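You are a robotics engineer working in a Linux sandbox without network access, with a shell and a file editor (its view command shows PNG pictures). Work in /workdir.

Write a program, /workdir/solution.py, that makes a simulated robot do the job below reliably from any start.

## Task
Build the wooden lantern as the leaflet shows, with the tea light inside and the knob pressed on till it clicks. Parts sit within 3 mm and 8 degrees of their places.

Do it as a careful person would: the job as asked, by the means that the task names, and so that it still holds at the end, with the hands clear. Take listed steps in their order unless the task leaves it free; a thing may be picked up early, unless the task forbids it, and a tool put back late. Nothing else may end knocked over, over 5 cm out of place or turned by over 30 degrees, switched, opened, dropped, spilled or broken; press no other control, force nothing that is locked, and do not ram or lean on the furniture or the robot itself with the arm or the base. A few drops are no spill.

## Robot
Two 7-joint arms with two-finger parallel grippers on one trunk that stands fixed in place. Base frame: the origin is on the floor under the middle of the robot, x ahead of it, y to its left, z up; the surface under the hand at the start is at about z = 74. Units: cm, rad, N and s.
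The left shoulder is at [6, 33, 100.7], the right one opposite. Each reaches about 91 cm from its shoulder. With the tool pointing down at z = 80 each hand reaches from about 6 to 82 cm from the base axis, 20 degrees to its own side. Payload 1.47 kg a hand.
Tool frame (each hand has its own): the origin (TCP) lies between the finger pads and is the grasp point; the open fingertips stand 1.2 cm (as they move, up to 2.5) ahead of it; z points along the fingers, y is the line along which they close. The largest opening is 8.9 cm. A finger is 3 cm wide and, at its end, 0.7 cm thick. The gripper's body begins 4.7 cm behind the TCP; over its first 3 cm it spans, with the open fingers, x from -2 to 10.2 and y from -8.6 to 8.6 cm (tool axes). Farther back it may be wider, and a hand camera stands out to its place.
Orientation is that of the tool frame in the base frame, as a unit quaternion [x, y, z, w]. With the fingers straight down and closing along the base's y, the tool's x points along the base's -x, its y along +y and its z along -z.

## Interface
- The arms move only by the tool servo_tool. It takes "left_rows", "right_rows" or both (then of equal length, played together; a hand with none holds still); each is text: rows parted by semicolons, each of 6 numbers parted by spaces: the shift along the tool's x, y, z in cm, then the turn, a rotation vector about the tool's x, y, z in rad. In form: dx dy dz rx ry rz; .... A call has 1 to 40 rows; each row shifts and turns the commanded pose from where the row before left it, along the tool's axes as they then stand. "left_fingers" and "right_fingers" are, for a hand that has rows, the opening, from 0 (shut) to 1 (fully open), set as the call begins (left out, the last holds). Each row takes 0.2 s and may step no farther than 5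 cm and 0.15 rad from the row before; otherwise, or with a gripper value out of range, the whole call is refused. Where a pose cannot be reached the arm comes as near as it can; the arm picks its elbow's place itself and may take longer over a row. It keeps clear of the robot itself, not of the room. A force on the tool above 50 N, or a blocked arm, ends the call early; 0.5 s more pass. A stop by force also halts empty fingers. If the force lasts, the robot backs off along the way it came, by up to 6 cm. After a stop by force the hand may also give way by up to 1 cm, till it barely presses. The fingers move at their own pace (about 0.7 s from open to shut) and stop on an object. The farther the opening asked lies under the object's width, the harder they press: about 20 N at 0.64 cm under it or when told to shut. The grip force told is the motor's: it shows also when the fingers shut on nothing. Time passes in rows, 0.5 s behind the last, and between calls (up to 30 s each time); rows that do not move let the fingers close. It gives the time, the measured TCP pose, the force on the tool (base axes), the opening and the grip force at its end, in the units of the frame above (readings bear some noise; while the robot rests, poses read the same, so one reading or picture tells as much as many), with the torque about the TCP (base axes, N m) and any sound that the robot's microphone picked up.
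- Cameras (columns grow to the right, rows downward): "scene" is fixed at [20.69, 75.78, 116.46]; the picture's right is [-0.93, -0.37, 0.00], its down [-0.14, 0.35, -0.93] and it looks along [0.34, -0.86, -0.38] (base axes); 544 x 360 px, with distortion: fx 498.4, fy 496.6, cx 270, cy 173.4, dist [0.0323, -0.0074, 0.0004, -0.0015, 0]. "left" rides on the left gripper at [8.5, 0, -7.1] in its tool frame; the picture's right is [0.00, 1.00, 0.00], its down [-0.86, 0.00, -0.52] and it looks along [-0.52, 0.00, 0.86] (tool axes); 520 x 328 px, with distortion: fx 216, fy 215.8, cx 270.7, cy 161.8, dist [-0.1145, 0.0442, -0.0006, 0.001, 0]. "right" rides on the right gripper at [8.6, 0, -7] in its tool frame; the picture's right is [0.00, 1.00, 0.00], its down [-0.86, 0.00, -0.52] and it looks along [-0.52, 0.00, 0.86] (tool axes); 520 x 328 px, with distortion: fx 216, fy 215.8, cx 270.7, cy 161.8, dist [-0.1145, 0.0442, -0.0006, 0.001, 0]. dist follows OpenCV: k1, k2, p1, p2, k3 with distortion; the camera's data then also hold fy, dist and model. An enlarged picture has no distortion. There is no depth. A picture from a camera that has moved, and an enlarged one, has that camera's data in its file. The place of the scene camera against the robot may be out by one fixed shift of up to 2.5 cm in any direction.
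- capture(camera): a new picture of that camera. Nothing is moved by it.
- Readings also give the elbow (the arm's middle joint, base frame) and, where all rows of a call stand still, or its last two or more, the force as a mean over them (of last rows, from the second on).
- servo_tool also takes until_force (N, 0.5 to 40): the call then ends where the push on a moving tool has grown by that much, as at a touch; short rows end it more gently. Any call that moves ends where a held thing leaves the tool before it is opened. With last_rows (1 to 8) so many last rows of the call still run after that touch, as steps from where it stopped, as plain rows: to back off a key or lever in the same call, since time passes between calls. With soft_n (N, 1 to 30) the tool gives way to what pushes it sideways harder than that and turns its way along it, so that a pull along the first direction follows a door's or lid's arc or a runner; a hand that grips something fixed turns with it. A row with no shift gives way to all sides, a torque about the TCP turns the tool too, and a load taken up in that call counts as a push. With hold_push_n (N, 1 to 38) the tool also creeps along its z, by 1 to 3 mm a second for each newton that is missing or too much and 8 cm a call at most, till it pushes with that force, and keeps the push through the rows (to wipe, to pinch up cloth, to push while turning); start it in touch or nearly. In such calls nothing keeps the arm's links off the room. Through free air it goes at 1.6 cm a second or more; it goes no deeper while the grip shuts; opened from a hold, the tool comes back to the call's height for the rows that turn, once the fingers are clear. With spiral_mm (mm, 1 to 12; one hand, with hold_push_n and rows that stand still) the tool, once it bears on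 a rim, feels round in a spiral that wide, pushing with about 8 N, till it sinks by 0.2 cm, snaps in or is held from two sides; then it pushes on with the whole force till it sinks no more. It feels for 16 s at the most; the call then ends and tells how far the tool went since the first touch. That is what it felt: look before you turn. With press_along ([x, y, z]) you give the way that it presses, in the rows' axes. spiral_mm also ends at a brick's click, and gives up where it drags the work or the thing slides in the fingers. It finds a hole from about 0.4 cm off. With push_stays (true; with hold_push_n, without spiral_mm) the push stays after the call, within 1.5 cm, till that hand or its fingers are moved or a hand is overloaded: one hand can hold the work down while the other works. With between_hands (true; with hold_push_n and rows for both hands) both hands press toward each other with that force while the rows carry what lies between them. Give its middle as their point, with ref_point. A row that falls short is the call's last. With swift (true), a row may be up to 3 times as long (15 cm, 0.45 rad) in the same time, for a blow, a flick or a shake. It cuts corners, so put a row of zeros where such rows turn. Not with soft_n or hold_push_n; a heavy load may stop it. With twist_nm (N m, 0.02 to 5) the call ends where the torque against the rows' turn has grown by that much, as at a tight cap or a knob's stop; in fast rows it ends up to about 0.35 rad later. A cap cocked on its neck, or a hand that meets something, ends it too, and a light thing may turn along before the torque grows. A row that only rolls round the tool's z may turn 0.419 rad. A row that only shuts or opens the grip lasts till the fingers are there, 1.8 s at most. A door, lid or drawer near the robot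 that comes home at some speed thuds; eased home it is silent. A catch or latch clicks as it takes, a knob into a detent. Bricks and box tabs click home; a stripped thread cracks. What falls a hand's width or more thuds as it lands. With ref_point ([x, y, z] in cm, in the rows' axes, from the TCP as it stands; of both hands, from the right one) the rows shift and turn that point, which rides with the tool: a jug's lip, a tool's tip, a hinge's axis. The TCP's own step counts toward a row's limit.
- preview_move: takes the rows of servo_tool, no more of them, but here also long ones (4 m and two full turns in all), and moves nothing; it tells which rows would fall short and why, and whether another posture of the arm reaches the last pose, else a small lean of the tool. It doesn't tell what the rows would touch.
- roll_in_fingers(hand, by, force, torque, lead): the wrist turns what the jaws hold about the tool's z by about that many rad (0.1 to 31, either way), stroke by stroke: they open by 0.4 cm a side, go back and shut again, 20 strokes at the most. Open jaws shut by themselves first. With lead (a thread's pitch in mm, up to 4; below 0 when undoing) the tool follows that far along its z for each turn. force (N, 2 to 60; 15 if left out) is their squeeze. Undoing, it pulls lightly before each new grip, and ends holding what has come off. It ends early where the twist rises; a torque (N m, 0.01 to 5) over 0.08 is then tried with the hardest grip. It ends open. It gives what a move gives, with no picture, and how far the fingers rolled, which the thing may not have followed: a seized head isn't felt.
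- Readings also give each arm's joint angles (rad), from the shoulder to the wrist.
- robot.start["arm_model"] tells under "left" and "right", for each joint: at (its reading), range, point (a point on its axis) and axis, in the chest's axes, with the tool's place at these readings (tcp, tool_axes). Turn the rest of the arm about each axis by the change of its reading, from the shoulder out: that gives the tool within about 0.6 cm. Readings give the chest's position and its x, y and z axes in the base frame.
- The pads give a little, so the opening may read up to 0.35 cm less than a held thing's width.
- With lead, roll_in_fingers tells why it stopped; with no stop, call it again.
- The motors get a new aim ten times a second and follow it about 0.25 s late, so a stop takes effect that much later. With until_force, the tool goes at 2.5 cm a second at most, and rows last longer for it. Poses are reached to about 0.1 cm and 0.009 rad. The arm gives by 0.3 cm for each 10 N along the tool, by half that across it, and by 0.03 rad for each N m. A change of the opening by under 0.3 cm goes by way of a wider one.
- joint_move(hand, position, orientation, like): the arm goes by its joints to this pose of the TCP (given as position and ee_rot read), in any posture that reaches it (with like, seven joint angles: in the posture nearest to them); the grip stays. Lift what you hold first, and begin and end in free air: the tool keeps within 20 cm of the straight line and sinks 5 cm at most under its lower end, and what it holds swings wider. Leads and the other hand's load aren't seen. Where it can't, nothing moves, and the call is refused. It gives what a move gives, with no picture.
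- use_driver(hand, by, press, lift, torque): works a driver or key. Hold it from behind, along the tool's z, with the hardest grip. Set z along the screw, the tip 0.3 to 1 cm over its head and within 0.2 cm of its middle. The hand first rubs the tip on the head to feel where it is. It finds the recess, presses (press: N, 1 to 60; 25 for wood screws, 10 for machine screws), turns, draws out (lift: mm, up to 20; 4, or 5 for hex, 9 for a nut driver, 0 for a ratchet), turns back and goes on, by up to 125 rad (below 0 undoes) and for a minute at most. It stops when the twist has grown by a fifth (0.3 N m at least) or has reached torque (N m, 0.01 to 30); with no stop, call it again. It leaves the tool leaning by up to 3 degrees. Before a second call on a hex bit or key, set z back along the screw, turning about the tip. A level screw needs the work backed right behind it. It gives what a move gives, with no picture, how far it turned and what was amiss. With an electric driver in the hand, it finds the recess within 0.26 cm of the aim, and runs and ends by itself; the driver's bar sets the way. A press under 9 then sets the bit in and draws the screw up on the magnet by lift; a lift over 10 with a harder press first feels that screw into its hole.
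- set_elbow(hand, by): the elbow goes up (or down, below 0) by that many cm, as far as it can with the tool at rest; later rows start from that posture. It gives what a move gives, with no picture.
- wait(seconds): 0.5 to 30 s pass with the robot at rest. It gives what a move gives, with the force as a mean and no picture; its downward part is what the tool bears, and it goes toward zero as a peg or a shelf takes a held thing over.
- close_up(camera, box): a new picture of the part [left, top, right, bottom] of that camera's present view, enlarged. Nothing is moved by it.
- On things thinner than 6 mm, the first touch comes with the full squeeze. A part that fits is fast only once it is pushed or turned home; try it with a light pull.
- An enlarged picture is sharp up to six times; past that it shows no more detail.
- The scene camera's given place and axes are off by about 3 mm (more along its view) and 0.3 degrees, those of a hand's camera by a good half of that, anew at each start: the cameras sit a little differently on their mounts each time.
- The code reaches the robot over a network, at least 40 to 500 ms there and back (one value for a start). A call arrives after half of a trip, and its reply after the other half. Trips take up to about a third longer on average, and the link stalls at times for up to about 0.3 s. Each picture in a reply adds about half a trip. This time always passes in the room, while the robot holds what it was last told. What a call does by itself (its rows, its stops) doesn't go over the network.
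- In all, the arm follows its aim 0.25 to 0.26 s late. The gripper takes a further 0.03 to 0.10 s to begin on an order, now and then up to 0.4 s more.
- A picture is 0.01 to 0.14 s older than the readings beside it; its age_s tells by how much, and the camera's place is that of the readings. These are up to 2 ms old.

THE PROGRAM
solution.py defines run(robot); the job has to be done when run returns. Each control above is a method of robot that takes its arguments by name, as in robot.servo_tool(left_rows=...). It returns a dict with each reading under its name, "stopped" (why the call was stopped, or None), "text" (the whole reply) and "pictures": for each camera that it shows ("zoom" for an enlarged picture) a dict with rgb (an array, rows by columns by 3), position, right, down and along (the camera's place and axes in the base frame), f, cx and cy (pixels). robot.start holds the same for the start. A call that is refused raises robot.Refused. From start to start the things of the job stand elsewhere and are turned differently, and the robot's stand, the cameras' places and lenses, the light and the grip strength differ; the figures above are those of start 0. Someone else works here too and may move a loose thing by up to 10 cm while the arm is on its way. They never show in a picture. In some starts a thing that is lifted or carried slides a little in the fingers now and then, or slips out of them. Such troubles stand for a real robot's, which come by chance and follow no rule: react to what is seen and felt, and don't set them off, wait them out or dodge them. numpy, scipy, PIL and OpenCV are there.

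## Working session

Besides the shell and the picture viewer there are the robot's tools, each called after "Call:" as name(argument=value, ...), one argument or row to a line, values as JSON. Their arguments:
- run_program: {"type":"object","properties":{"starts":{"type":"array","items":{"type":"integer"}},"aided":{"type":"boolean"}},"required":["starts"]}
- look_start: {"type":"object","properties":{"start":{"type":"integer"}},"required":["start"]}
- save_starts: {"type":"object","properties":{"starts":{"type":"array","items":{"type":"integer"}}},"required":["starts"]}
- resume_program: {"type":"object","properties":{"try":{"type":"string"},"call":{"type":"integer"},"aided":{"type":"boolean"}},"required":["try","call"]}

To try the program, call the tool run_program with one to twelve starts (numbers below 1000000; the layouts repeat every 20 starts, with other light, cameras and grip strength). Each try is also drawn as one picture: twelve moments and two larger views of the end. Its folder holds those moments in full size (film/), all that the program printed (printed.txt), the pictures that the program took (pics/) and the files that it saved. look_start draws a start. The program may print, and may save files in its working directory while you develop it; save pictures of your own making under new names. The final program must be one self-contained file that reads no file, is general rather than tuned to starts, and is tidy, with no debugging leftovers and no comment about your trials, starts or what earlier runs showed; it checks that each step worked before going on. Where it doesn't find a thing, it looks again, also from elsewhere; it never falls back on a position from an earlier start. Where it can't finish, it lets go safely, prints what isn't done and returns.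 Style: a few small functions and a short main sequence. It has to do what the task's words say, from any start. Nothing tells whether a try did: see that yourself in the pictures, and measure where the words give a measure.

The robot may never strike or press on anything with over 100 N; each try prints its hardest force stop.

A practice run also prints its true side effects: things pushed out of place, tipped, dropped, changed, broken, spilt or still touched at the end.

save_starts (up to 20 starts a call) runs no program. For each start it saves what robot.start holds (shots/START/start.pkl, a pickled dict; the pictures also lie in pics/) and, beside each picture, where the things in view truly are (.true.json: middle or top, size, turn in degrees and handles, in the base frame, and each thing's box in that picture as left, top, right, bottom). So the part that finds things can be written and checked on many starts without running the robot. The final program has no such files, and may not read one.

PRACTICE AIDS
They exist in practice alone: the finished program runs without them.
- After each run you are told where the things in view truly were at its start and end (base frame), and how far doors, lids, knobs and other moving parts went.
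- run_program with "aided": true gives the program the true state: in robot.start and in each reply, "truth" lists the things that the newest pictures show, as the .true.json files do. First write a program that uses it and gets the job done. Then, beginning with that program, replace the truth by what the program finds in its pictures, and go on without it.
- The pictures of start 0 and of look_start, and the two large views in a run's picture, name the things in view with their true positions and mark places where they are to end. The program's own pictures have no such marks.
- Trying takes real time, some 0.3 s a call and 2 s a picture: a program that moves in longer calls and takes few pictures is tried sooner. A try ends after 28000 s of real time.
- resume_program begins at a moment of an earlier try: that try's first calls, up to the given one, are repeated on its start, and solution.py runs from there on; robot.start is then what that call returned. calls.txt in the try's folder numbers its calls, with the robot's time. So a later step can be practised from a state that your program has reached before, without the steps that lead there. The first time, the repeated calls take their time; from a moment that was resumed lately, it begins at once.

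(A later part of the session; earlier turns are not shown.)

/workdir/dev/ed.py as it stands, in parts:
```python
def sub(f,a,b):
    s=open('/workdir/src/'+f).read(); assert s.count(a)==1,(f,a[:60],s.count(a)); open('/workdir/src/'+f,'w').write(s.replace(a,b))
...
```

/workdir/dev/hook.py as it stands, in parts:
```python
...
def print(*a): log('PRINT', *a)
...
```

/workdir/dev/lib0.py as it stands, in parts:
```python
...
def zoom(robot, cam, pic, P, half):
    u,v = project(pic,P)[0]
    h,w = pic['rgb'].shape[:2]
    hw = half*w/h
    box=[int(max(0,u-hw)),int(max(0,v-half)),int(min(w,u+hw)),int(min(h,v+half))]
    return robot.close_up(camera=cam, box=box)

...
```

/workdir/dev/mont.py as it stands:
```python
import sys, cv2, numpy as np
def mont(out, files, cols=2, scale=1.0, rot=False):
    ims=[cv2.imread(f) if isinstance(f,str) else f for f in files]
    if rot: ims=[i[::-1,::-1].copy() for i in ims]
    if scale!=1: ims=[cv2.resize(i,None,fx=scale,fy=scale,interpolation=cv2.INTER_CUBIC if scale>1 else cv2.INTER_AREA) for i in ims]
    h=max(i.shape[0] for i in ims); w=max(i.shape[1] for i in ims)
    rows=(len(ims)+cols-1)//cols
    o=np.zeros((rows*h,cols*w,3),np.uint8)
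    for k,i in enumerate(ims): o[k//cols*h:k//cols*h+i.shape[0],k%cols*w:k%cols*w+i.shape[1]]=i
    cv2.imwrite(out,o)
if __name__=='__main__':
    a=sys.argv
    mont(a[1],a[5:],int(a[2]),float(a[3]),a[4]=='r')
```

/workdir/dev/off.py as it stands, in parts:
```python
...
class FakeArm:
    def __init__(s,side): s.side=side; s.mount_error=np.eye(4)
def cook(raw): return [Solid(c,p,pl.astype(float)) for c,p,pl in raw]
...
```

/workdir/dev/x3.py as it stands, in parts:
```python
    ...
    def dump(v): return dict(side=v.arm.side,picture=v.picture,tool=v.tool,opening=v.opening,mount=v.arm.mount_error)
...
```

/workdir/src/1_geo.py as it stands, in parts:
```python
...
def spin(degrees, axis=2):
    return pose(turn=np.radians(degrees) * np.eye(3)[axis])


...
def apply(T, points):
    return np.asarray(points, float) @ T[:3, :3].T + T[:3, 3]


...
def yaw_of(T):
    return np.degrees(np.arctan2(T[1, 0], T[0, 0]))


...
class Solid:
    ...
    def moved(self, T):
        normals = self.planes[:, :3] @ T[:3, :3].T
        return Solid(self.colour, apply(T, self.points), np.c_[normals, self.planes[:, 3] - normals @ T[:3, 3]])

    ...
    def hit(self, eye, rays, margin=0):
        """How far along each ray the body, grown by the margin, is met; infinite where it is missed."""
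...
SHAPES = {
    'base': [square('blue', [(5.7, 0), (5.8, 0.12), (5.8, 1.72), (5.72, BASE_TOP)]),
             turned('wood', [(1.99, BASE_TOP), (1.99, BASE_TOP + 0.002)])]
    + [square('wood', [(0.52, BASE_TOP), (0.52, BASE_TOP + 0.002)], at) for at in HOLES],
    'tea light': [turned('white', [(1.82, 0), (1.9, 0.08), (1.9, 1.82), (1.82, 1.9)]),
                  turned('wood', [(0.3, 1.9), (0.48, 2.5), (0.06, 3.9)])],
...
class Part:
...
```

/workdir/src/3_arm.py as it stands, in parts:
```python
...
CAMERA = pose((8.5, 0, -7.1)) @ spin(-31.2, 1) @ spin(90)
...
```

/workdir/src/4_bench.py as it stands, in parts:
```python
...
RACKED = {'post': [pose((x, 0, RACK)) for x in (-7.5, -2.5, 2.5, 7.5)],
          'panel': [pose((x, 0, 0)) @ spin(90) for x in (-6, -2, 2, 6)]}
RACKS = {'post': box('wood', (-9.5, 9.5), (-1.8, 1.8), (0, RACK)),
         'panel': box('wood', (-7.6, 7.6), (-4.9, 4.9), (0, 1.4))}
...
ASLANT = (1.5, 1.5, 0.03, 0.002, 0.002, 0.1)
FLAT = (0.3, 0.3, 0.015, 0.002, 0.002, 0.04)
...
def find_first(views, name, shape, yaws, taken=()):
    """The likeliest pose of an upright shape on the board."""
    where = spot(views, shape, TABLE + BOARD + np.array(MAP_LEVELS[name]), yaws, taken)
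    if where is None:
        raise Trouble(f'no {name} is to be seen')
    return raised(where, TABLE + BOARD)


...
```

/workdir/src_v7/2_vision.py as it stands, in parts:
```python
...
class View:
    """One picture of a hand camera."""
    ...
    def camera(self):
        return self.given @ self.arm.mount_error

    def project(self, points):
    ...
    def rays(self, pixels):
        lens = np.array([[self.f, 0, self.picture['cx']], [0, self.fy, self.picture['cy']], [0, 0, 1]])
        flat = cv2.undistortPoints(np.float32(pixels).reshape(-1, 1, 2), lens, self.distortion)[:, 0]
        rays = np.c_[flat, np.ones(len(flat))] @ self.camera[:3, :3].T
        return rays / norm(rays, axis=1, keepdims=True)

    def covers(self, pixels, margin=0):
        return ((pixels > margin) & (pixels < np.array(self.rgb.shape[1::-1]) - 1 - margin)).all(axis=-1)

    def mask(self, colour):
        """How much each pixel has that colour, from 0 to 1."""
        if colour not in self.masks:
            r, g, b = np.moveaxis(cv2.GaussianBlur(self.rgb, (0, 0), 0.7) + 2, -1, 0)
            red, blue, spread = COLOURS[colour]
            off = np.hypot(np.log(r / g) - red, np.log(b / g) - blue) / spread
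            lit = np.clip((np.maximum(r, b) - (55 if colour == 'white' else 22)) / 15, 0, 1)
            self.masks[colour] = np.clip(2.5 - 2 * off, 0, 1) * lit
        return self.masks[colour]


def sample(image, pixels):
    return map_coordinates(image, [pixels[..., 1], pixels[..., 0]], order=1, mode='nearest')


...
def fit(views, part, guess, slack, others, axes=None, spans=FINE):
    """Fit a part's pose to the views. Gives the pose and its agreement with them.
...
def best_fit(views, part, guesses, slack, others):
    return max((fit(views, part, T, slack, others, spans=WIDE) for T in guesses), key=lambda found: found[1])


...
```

View /workdir/runs/027_start104/film.png

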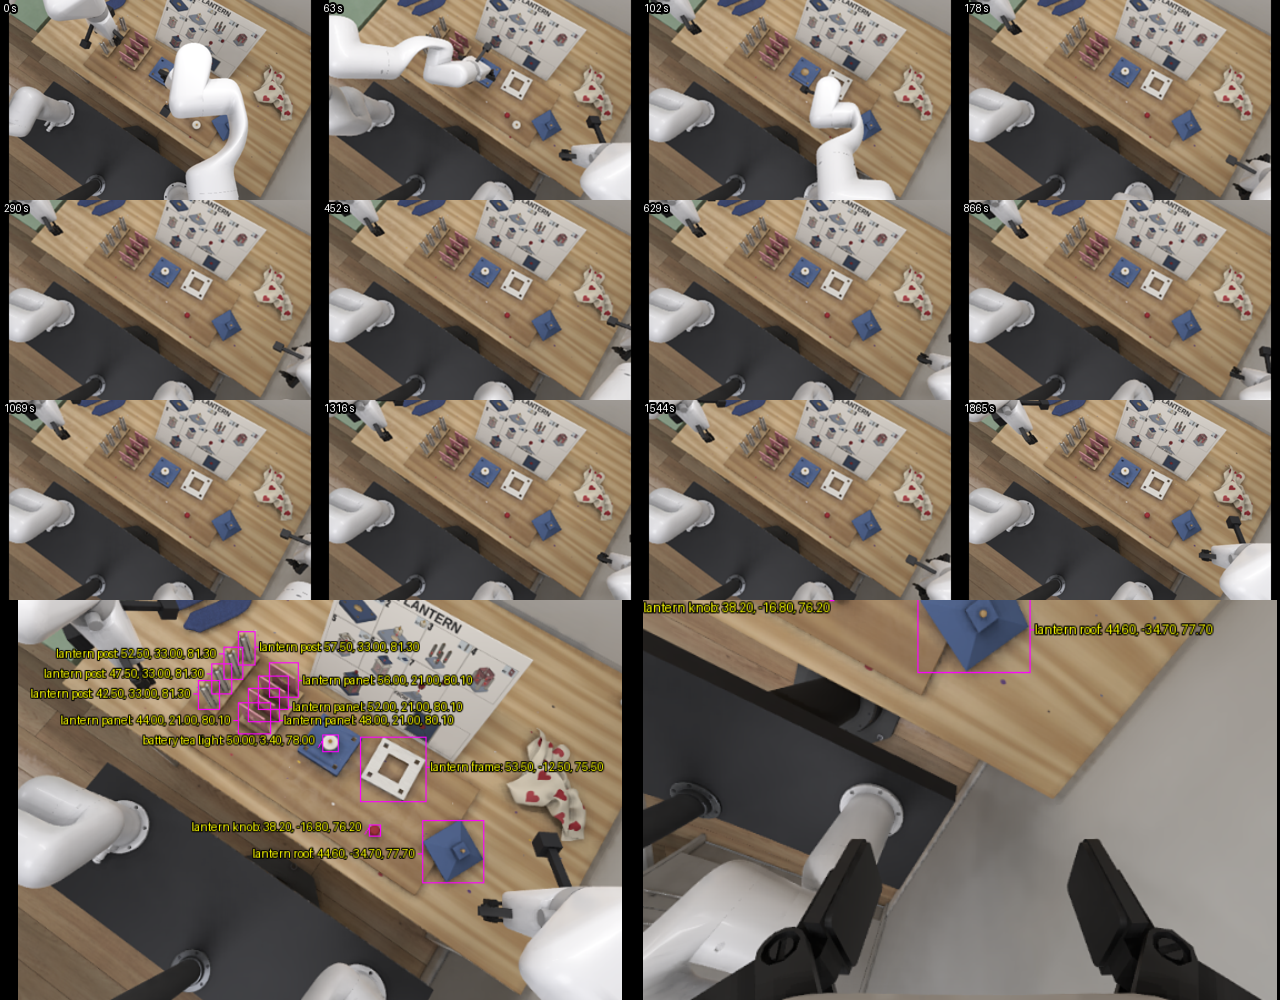

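View /workdir/runs/027_start109/film.png

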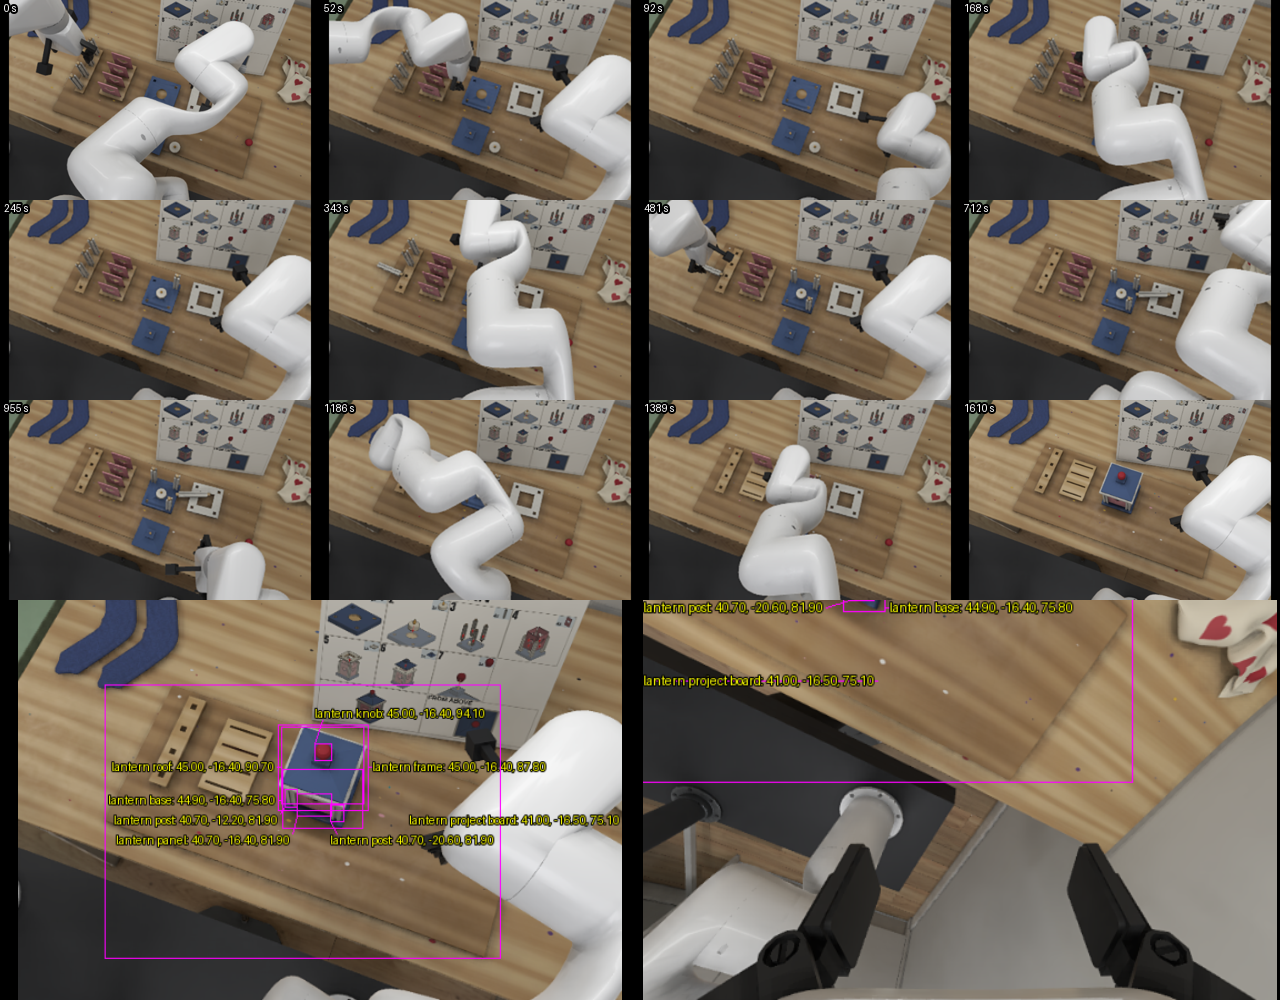

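```bash
cd /workdir/dev; cat > t43.py <<'E'
from off import *
import json
from PIL import Image
def loadview(path,side):
    j=json.load(open(path+'.json')); j['rgb']=np.array(Image.open(path+'.png').convert('RGB'))
    a=FakeArm(side); G=np.eye(4); G[:3]=np.c_[j['right'],j['down'],j['along'],j['position']]
    a.pose,a.opening=G@inv(CAMERA),8.9
    return View(a,j)
def survey(run):
    fs=sorted(f for f in glob.glob(f'/workdir/runs/{run}/pics/*.png') if '/000_' not in f and 'zoom' not in f)[:4]
    return [loadview(f[:-4],f[:-4].split('_')[-1]) for f in fs]
if __name__=='__main__':
    run=sys.argv[1]; V=survey(run)
    cv2.imwrite('/workdir/v/a.png',np.vstack([np.hstack([v.picture['rgb'][...,::-1] for v in V[:2]]),np.hstack([v.picture['rgb'][...,::-1] for v in V[2:]])]))
    for kind in ('panel','post'):
        shape = [s.moved(T) for T in RACKED[kind] for s in SHAPES[kind]]
        rack = Part('rack', find_first(V, kind, shape, range(-45, 50, 5)), shape + [RACKS[kind]])
        where,s = fit(V, rack, rack.pose, FLAT, []); print(kind,where[:3,3],yaw_of(where),s)
    for f in sorted(glob.glob(f'/workdir/runs/{run}/pics/*zoom.json'))[16:26]: print(f[-13:],json.load(open(f))['position'])
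E
python3 t43.py 027_start104; cat ../runs/027_start104/pics/006_right.json
```

```text
panel [50.26 21.12 74.9 ] -0.5784028039987958 0.6782255864702673
post [ 43.59 -59.01  74.9 ] -0.18089792858969364 0.004761904761904762
073_zoom.json [44.41, -18.61, 90.15]
081_zoom.json [56.77, 8.99, 88.96]
092_zoom.json [50.11, 16.09, 97.07]
095_zoom.json [55.79, 3.5, 100.26]
097_zoom.json [36.05, -46.34, 102.57]
102_zoom.json [36.18, -46.54, 102.76]
107_zoom.json [36.14, -46.58, 102.61]
111_zoom.json [36.17, -46.52, 102.66]
116_zoom.json [36.2, -46.55, 102.54]
121_zoom.json [36.15, -46.44, 102.62]
{"position": [66.1, -37.96, 116.62], "right": [0.0014, -1.0, 0.0012], "down": [-0.9903, -0.0012, 0.1391], "along": [-0.1391, -0.0014, -0.9903], "f": 216.0, "cx": 270.7, "cy": 161.8, "fy": 215.8, "dist": [-0.1145, 0.0442, -0.0006, 0.001, 0], "model": "radial", "age_s": 0.042}
```

View /workdir/v/a.png

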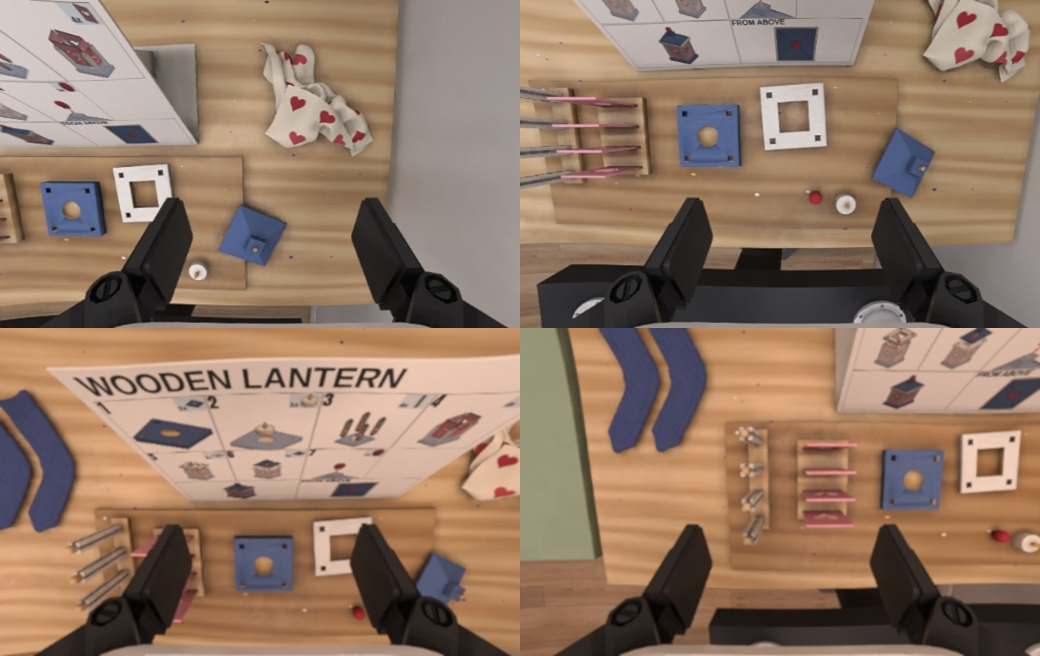

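```bash
cd /workdir/dev; ls ../runs | wc -l; ls ../runs | sed 's/.*start//' | sort -un | tr '\n' ' '; cat > t44.py <<'E'
from t43 import *
from multiprocessing import Pool
import os
def chroma(c): c=np.asarray(c,float)+2; return np.array([np.log(c[0]/c[1]),np.log(c[2]/c[1]),c[1]])
def at(v,pts):
    px=v.project(pts); ok=v.covers(px,2); eye=v.camera[:3,3]
    ok&=np.min([s.hit(eye,pts-eye,0.5) for s in v.hand],axis=0)>1
    if ok.sum()<3: return np.full(3,np.nan)
    return chroma(np.median(np.stack([sample(v.rgb[...,c],px[ok]) for c in range(3)],-1),axis=0))
def one(run):
    try:
        V=survey(run)
        if len(V)<4 or [v.arm.side for v in V]!=['right','right','left','left']: return
        out={}
        for kind in('base','frame'):
            T=find_first(V,kind,SHAPES[kind],range(0,90,5)); p=Part(kind,T); T,s=best_fit(V,p,[T],ASLANT,[])
            z=1.8 if kind=='base' else 1.2
            pts=apply(T,np.concatenate([apply(spin(a),[(x,4.3,z) for x in np.linspace(-2.5,2.5,6)]) for a in range(0,360,90)]))
            out[kind]=np.array([at(v,pts) for v in V]); out[kind+'s']=s
        fing=[]
        for v in V:
            m=v.rgb.max(axis=2)<60; m[:190]=0; m[300:]=0; m[:,:70]=0; m[:,190:350]=0; m[:,470:]=0
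            fing.append(chroma(v.rgb[cv2.erode(np.uint8(m),np.ones((5,5)))>0].mean(axis=0)))
        out['finger']=np.array(fing); out['body']=np.array([chroma(np.median(v.rgb[-3:,200:340].reshape(-1,3),axis=0)) for v in V])
        return run,out
    except Exception as e: return
runs={}
for r in sorted(os.listdir('/workdir/runs')):
    if int(r[:3])>=8 and len(glob.glob(f'/workdir/runs/{r}/pics/00[4-9]_right.png')): runs[int(r.split('start')[1])]=r
with Pool(2) as P: R=[r for r in P.map(one,list(runs.values())) if r]
pickle.dump(R,open('casts.pkl','wb')); print(len(runs),len(R))
E
OMP_NUM_THREADS=1 python3 t44.py
```

```text
109
0 1 2 3 4 5 6 7 8 9 10 11 12 13 14 15 16 17 18 19 20 21 22 23 24 25 26 27 28 29 30 31 34 35 40 41 42 43 44 45 46 47 48 49 50 51 52 53 54 55 56 57 58 59 60 61 62 63 64 70 74 75 77 100 101 102 103 104 105 106 107 108 109 # notes (dev only)
73 73
```

```bash
cd /workdir/dev; cat > t45.py <<'E'
import pickle,numpy as np,warnings
warnings.simplefilter('ignore')
np.set_printoptions(precision=2,suppress=True,linewidth=170)
R=pickle.load(open('casts.pkl','rb'))
D={k:np.array([[np.nanmean(o[k][i:i+2],axis=0) for i in (0,2)] for r,o in R]).reshape(-1,3) for k in('frame','base','finger','body')}
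names=[r+s for r,o in R for s in 'rl']
for k,A in D.items(): print(k,'mean',np.nanmean(A,0),'sd',np.nanstd(A,0),'min',np.nanmin(A,0),'max',np.nanmax(A,0))
for k in('base','finger','body'):
    d=D['frame']-D[k]; print('frame -',k,np.nanmean(d,0),np.nanstd(d,0),np.nanmin(d,0),np.nanmax(d,0))
off=np.hypot(D['frame'][:,0]-0.02,D['frame'][:,1]+0.04)
for i in np.argsort(-np.nan_to_num(off))[:14]: print(names[i],round(off[i],2),*[D[k][i] for k in D])
print(min(o['frames'] for r,o in R),min(o['bases'] for r,o in R))
E
python3 t45.py
```

```text
frame mean [  0.01  -0.03 206.05] sd [ 0.03  0.02 16.62] min [ -0.07  -0.1  169.65] max [  0.15   0.04 253.81]
base mean [-0.21  0.33 99.17] sd [0.03 0.02 9.23] min [-0.29  0.26 78.34] max [ -0.05   0.4  133.45]
finger mean [ 0.04 -0.05 31.85] sd [0.03 0.03 3.06] min [-0.07 -0.15 23.74] max [ 0.22  0.06 41.26]
body mean [  0.02  -0.03 160.65] sd [ 0.03  0.04 37.44] min [-0.05 -0.18 32.  ] max [  0.17   0.06 249.5 ]
frame - base [  0.22  -0.36 106.88] [0.01 0.01 9.26] [ 0.2  -0.37 78.75] [  0.24  -0.32 128.81]
frame - finger [ -0.03   0.02 174.2 ] [ 0.01  0.01 13.87] [ -0.07  -0.01 142.05] [ -0.01   0.05 213.65]
frame - body [-0.02  0.   45.4 ] [ 0.02  0.03 36.62] [-0.08 -0.04 -1.24] [  0.01   0.13 176.28]
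027_start104l 0.15 [  0.15  -0.1  201.46] [-0.05  0.26 94.47] [ 0.22 -0.15 30.54] [  0.17  -0.11 154.5 ]
022_start77r 0.12 [ -0.07   0.04 209.29] [ -0.29   0.4  101.29] [-0.06  0.06 32.76] [ -0.03   0.02 146.  ]
015_start17r 0.1 [ -0.07   0.01 214.42] [ -0.29   0.36 105.64] [-0.07  0.   33.3 ] [ -0.05  -0.   157.  ]
023_start41r 0.08 [ -0.03   0.03 211.73] [ -0.25   0.38 104.5 ] [-0.01  0.03 31.5 ] [  0.01  -0.01 138.  ]
022_start63r 0.08 [ -0.05  -0.   192.26] [-0.27  0.36 92.32] [-0.04 -0.01 29.63] [ -0.02  -0.04 138.25]
016_start18r 0.07 [ -0.05  -0.01 209.39] [ -0.26   0.35 100.95] [-0.03 -0.01 32.62] [ 0.01 -0.02 94.25]
024_start54l 0.07 [ -0.01   0.02 226.81] [ -0.23   0.39 105.5 ] [ 0.02  0.02 34.14] [ -0.02   0.06 193.  ]
016_start8r 0.07 [ -0.03   0.01 243.08] [ -0.25   0.37 116.99] [-0.   -0.   39.29] [  0.01  -0.01 175.5 ]
022_start77l 0.07 [ -0.03   0.01 207.76] [-0.25  0.37 99.69] [-0.01  0.   31.08] [ -0.03   0.03 184.5 ]
009_start12r 0.07 [ -0.03   0.   226.41] [ -0.25   0.35 112.05] [-0.01 -0.01 36.38] [ -0.03   0.03 212.  ]
021_start47r 0.07 [ -0.03   0.01 190.34] [-0.26  0.37 94.37] [-0.01  0.   31.06] [ -0.03   0.04 189.  ]
024_start43l 0.07 [ -0.03  -0.   212.43] [-0.25  0.35 99.67] [-0.02 -0.02 34.82] [ -0.04   0.02 203.5 ]
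022_start75r 0.06 [ -0.02   0.   200.71] [-0.24  0.36 98.74] [-0.01  0.   30.73] [  0.02  -0.05 139.5 ]
016_start9l 0.06 [ -0.03  -0.   199.86] [-0.25  0.37 96.96] [-0.   -0.02 31.02] [ -0.03   0.03 176.5 ]
0.19230769230769232 0.2923076923076923
```

```bash
cd /workdir/dev; cat > t46.py <<'E'
from t43 import *
V=survey('027_start104')
def ground(v,px,z):
    r=v.rays(np.array([px]))[0]; e=v.camera[:3,3]; return e+r*(z-e[2])/r[2]
for v,px in((0,(398,20)),(0,(385,280)),(1,(495,243)),(3,(88,254)),(3,(62,20)),(1,(200,247))): print('table edge',ground(V[v],px,74))
ims=[]
for n in ('097','102'):
    v=loadview(f'/workdir/runs/027_start104/pics/{n}_zoom','right'); ims.append(v.picture['rgb'][...,::-1]); print(v.camera[:3,3],v.camera[:3,2])
for r in ('027_start109','027_start108','027_start107','027_start104'):
    v=survey(r)[0]; ims.append(v.picture['rgb'][...,::-1]); print(r,v.camera[:3,3])
cv2.imwrite('/workdir/v/a.png',np.vstack([np.hstack([cv2.resize(i,(520,328)) for i in ims[k:k+2]]) for k in (0,2,4)]))
E
python3 t46.py; cat >> t45.py <<'E'
ok=~np.isnan(D['base'][:,2]); print(np.corrcoef(np.log(D['base'][ok,2]),np.log(D['finger'][ok,2]))[0,1], np.std(np.log(D['base'][ok,2])), np.std(np.log(D['base'][ok,2]/D['finger'][ok,2])))
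E
python3 t45.py | tail -1
```

```text
table edge [ 87.93 -62.65  74.  ]
table edge [ 32.67 -64.29  74.  ]
table edge [ 26.4  -63.17  74.  ]
table edge [26.8  69.17 74.  ]
table edge [76.22 67.81 74.  ]
table edge [26.33  3.3  74.  ]
[ 36.05 -46.34 102.57] [ 0.   -0.57 -0.82]
[ 36.18 -46.54 102.76] [ 0.   -0.54 -0.84]
027_start109 [ 66.05 -37.98 116.65]
027_start108 [ 66.01 -38.1  116.6 ]
027_start107 [ 66.04 -37.94 116.61]
027_start104 [ 66.1  -37.96 116.62]
0.90465228005781 0.09172192444158524 0.04118627814777432
```

View /workdir/v/a.png

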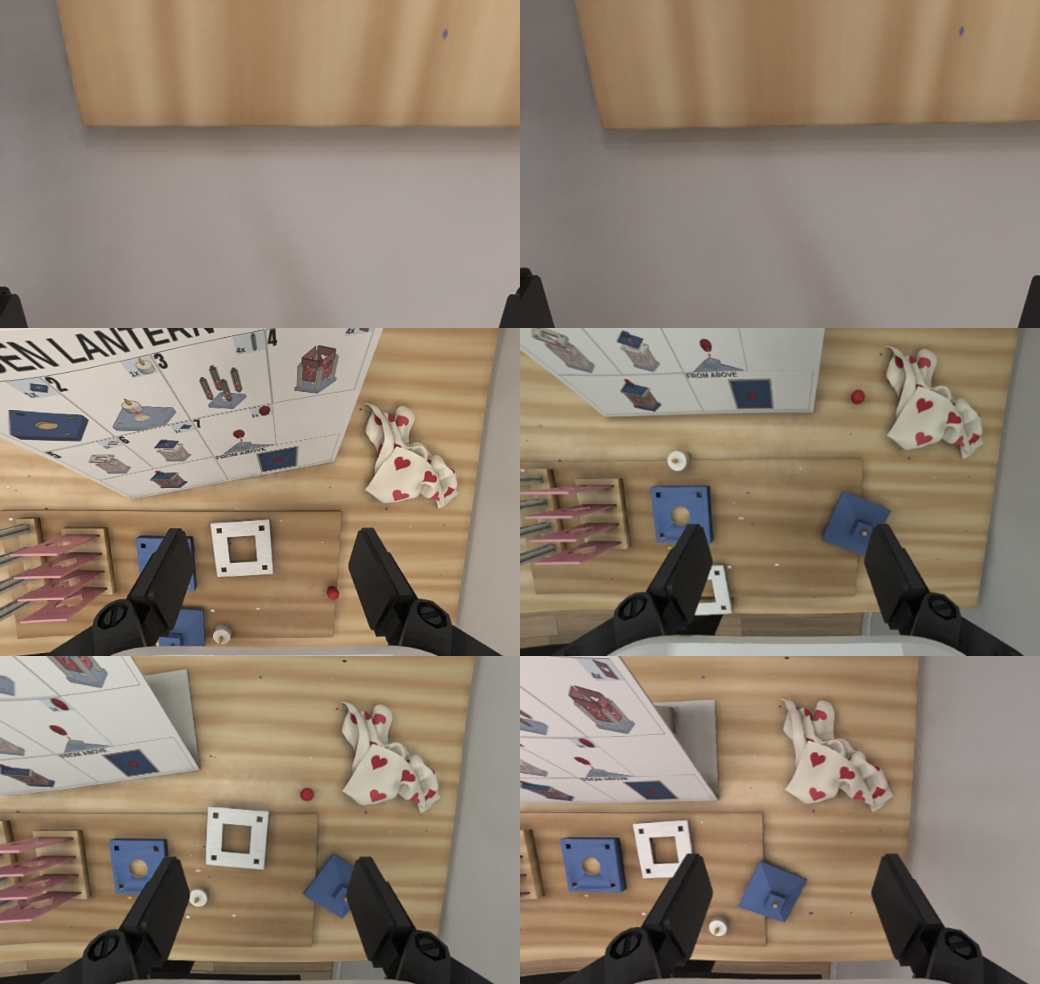

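```bash
cd /workdir/runs; cat */log.txt | grep ' stop ' | sed 's/.*\] stopped/stopped/; s/row [0-9]*/row N/; s/(left hand)\|(right hand)//; s/[0-9.]\+/N/g' | cut -c1-150 | sort | uniq -c | sort -rn | head; cat */log.txt | grep ' stop ' | grep -v 'as was asked' | awk '{print $4}' | sort | uniq -c; grep -n "picture\b\|picture\[" /workdir/src/*.py /workdir/dev/{hook,off}.py | cut -c1-170
```

```text
    346 stopped in row N : the force on the tool changed by as much as was asked; the commanded pose now lies on the row's line, as far along as t
    173 stopped in row N : the force on the tool changed by as much as was asked; the commanded pose now lies on the row's line, as far along as th
     54 stopped in row N : the force on the tool changed by as much as was asked; the commanded pose now lies on the row's line, as far along as 
     46 stopped in row N : the held thing left the tool; the commanded pose is now the measured one
     29 [N]   stop N servo_tool stopped in row N : the force on the tool changed by as much as was asked; the commanded pose now lies on the row's line, as fa
      2 stopped in row N : the force on the tool passed its limit at N N (the readings are from after the stop); the commanded pose is now the mea
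      2 stopped in row N : the arm was blocked; the commanded pose is now the measured one
      2 [N]   stop N servo_tool stopped in row N : the held thing left the tool; the commanded pose is now the measured one
      1 stopped in row N : the force on the tool passed its limit at N N (the readings are from after the stop); the commanded pose is now the me
      1 stopped in row N : the arm was blocked (hand on something outside); the commanded pose is now the measured one
     25 cross/travel/enter
      2 cross/travel/set_down
      1 cross/travel/take
      7 grip/take/transfer
      1 let_go/transfer/transfer
      1 lift/seat_load/transfer
      3 servo_tool
      1 set_down/transfer/transfer
      1 settle/take/transfer
     11 travel/enter/seat_load
      1 travel/set_down/transfer
      1 travel/shove/transfer
/workdir/src/2_vision.py:9:    """One picture of a hand camera."""
/workdir/src/2_vision.py:11:    def __init__(self, arm, picture):
/workdir/src/2_vision.py:12:        self.arm, self.picture, self.rgb = arm, picture, picture['rgb'].astype(np.float32)
/workdir/src/2_vision.py:14:        self.given[:3] = np.c_[picture['right'], picture['down'], picture['along'], picture['position']]
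/workdir/src/2_vision.py:15:        self.f, self.fy = picture['f'], picture.get('fy', picture['f'])
/workdir/src/2_vision.py:16:        self.distortion = np.array(picture.get('dist', np.zeros(5)), float)
/workdir/src/2_vision.py:32:        return np.stack([self.f * u + self.picture['cx'], self.fy * v + self.picture['cy']], -1)
/workdir/src/2_vision.py:35:        lens = np.array([[self.f, 0, self.picture['cx']], [0, self.fy, self.picture['cy']], [0, 0, 1]])
/workdir/src/2_vision.py:61:    Gives the points, their outward normals in the picture and the colours inside and outside.
/workdir/src/2_vision.py:123:    """Share of the expected edge points that the pictures bear out; the worst picture counts for half."""
/workdir/src/3_arm.py:196:        """A picture; where points are given, one enlarged to just hold them."""
/workdir/src/4_bench.py:147:    """Points that a picture of the part should hold."""
/workdir/dev/hook.py:29:    p = dict(v.picture); p['rgb'] = cv2.imencode('.jpg', p['rgb'], [1, 95, cv2.IMWRITE_JPEG_SAMPLING_FACTOR, cv2.IMWRITE_JPEG_SAMPLING_FACTOR_444]
/workdir/dev/hook.py:30:    return dict(side=v.arm.side, picture=p, tool=v.arm.pose, hand=_raw(v.hand), mount=v.arm.mount_error)
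/workdir/dev/off.py:11:    p=dict(d['picture']); p['rgb']=cv2.imdecode(p['rgb'],1); v=View(a,p); v.hand=cook(d['hand']); return v
/workdir/dev/off.py:23:    im=np.ascontiguousarray(view.picture['rgb'][:,:,::-1]); im=cv2.resize(im,None,fx=k,fy=k)
```

```bash
cd /workdir/dev; cat > e.py <<'E'
from ed import *
sub('2_vision.py',"""        self.arm, self.picture, self.rgb = arm, picture, picture['rgb'].astype(np.float32)
""","""        self.arm, self.picture = arm, picture
        self.rgb = np.minimum(picture['rgb'] * arm.gains, 255 * arm.gains.min()).astype(np.float32)
""")
sub('2_vision.py',"""    def mask(self, colour):
""","""    def finger_colour(self):
        \"\"\"The mean colour of the finger pads, which tells the camera's colour cast and brightness.\"\"\"
        shares = np.array(list(itertools.product(np.linspace(0, 1, 15), repeat=2)))
        pads = [self.hand[i].points for i in (0, 3)]
        points = [p.mean(axis=0) + 0.6 * (shares - 0.5) @ (p[[1, 4]] - p[0]) for p in pads]
        return np.array([sample(self.rgb[..., c], self.project(np.concatenate(points))).mean() for c in range(3)])

    def mask(self, colour):
""")
E
python3 e.py; sed -i 's/s.side=side; s.mount_error=np.eye(4)/s.side=side; s.mount_error=np.eye(4); s.gains=np.ones(3)/' off.py
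cat > t47.py <<'E'
from t43 import *
import warnings; warnings.simplefilter('ignore')
R=pickle.load(open('casts.pkl','rb'))
def chroma(c): c=np.asarray(c,float); return np.array([np.log(c[0]/c[1]),np.log(c[2]/c[1]),np.log(c[1])])
A=[];B=[];F=[];raw=[]
for r,o in R:
    V=survey(r)
    for i,side in ((0,'right'),(2,'left')):
        v=loadview(f'/workdir/runs/{r}/pics/000_{side}',side)
        A.append(chroma(v.finger_colour())); B.append(chroma((V[i].finger_colour()+V[i+1].finger_colour())/2)); raw.append(v.finger_colour())
        f=np.nanmean(o['base'][i:i+2],axis=0); f[2]=np.log(f[2]); F.append(f)
A,B,F=map(np.array,(A,B,F)); np.set_printoptions(precision=3)
print('start',A.mean(0),np.nanstd(A-F,0),np.nanmax(abs(A-F-np.nanmean(A-F,0)),0)); print('survey',B.mean(0),np.nanstd(B-F,0),np.nanmax(abs(B-F-np.nanmean(B-F,0)),0)); print(np.mean(raw,0), np.nanstd(F,0))
im=v.picture['rgb'][...,::-1].copy()
shares = np.array(list(itertools.product(np.linspace(0, 1, 15), repeat=2)))
for i in (0,3):
    p=v.hand[i].points
    for q in v.project(p.mean(axis=0) + 0.6 * (shares - 0.5) @ (p[[1, 4]] - p[0])): im[int(q[1]),int(q[0])]=(0,255,0)
cv2.imwrite('/workdir/v/a.png',im)
E
python3 t47.py
```

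```text
start [ 0.052 -0.076  3.465] [0.014 0.017 0.094] [0.058 0.049 0.273]
survey [ 0.065 -0.079  3.413] [0.012 0.015 0.053] [0.043 0.046 0.163]
[33.907 32.2   29.885] [0.028 0.023 0.092]
```

View /workdir/v/a.png

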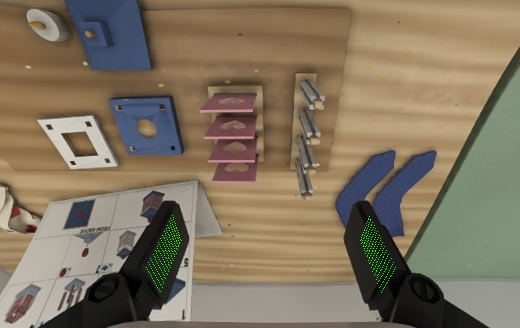

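```bash
cd /workdir/dev; cat > t47.py <<'E'
from t43 import *
import warnings; warnings.simplefilter('ignore')
R=pickle.load(open('casts.pkl','rb'))
def chroma(c): c=np.asarray(c,float); return np.array([np.log(c[0]/c[1]),np.log(c[2]/c[1]),np.log(c[1])])
def hull(v,idx):
    m=np.zeros(v.rgb.shape[:2],np.uint8)
    for i in idx: cv2.fillConvexPoly(m,cv2.convexHull(np.int32(v.project(v.hand[i].points))),1)
    s=v.rgb[cv2.erode(m,np.ones((9,9)))>0]
    return s[s.max(axis=1)<2*np.median(s)].mean(axis=0)
M={'pads':View.finger_colour,'hull03':lambda v:hull(v,(0,3)),'hull0134':lambda v:hull(v,(0,1,3,4))}
X={k:[] for k in M};F=[]
for r,o in R:
    V=survey(r)
    for i in range(4):
        for k in M: X[k].append(chroma(M[k](V[i])))
        f=np.nanmean(o['base'][i//2*2:i//2*2+2],axis=0); f[2]=np.log(f[2]); F.append(f)
F=np.array(F); np.set_printoptions(precision=3); ok=~np.isnan(F[:,0])
for k in M:
    A=np.array(X[k]); D=A-F
    print(k,np.exp(A[:,2].mean())*np.exp([A[:,0].mean(),0,A[:,1].mean()]),'sd',np.nanstd(D,0),'max',np.nanmax(abs(D-np.nanmean(D,0)),0),'slope',[round(np.polyfit(A[ok,c],F[ok,c],1)[0],2) for c in range(3)])
    print('   by view',np.nanmean(D.reshape(-1,4,3),0)-np.nanmean(D,0))
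E
python3 t47.py
```

```text
pads [32.338 30.306 28.018] sd [0.014 0.017 0.076] max [0.047 0.054 0.285] slope [np.float64(0.71), np.float64(0.6), np.float64(0.59)]
   by view [[-0.005  0.003  0.006]
 [-0.007  0.006 -0.05 ]
 [ 0.01  -0.004  0.001]
 [ 0.002 -0.006  0.043]]
hull03 [30.341 28.824 27.049] sd [0.012 0.015 0.07 ] max [0.046 0.047 0.256] slope [np.float64(0.73), np.float64(0.65), np.float64(0.63)]
   by view [[-0.002  0.001 -0.015]
 [-0.006  0.008 -0.028]
 [ 0.008 -0.004  0.009]
 [ 0.001 -0.005  0.034]]
hull0134 [31.269 29.866 28.181] sd [0.011 0.013 0.068] max [0.039 0.044 0.215] slope [np.float64(0.75), np.float64(0.68), np.float64(0.64)]
   by view [[-0.002  0.    -0.027]
 [-0.005  0.008 -0.017]
 [ 0.006 -0.003  0.008]
 [ 0.001 -0.005  0.035]]
```

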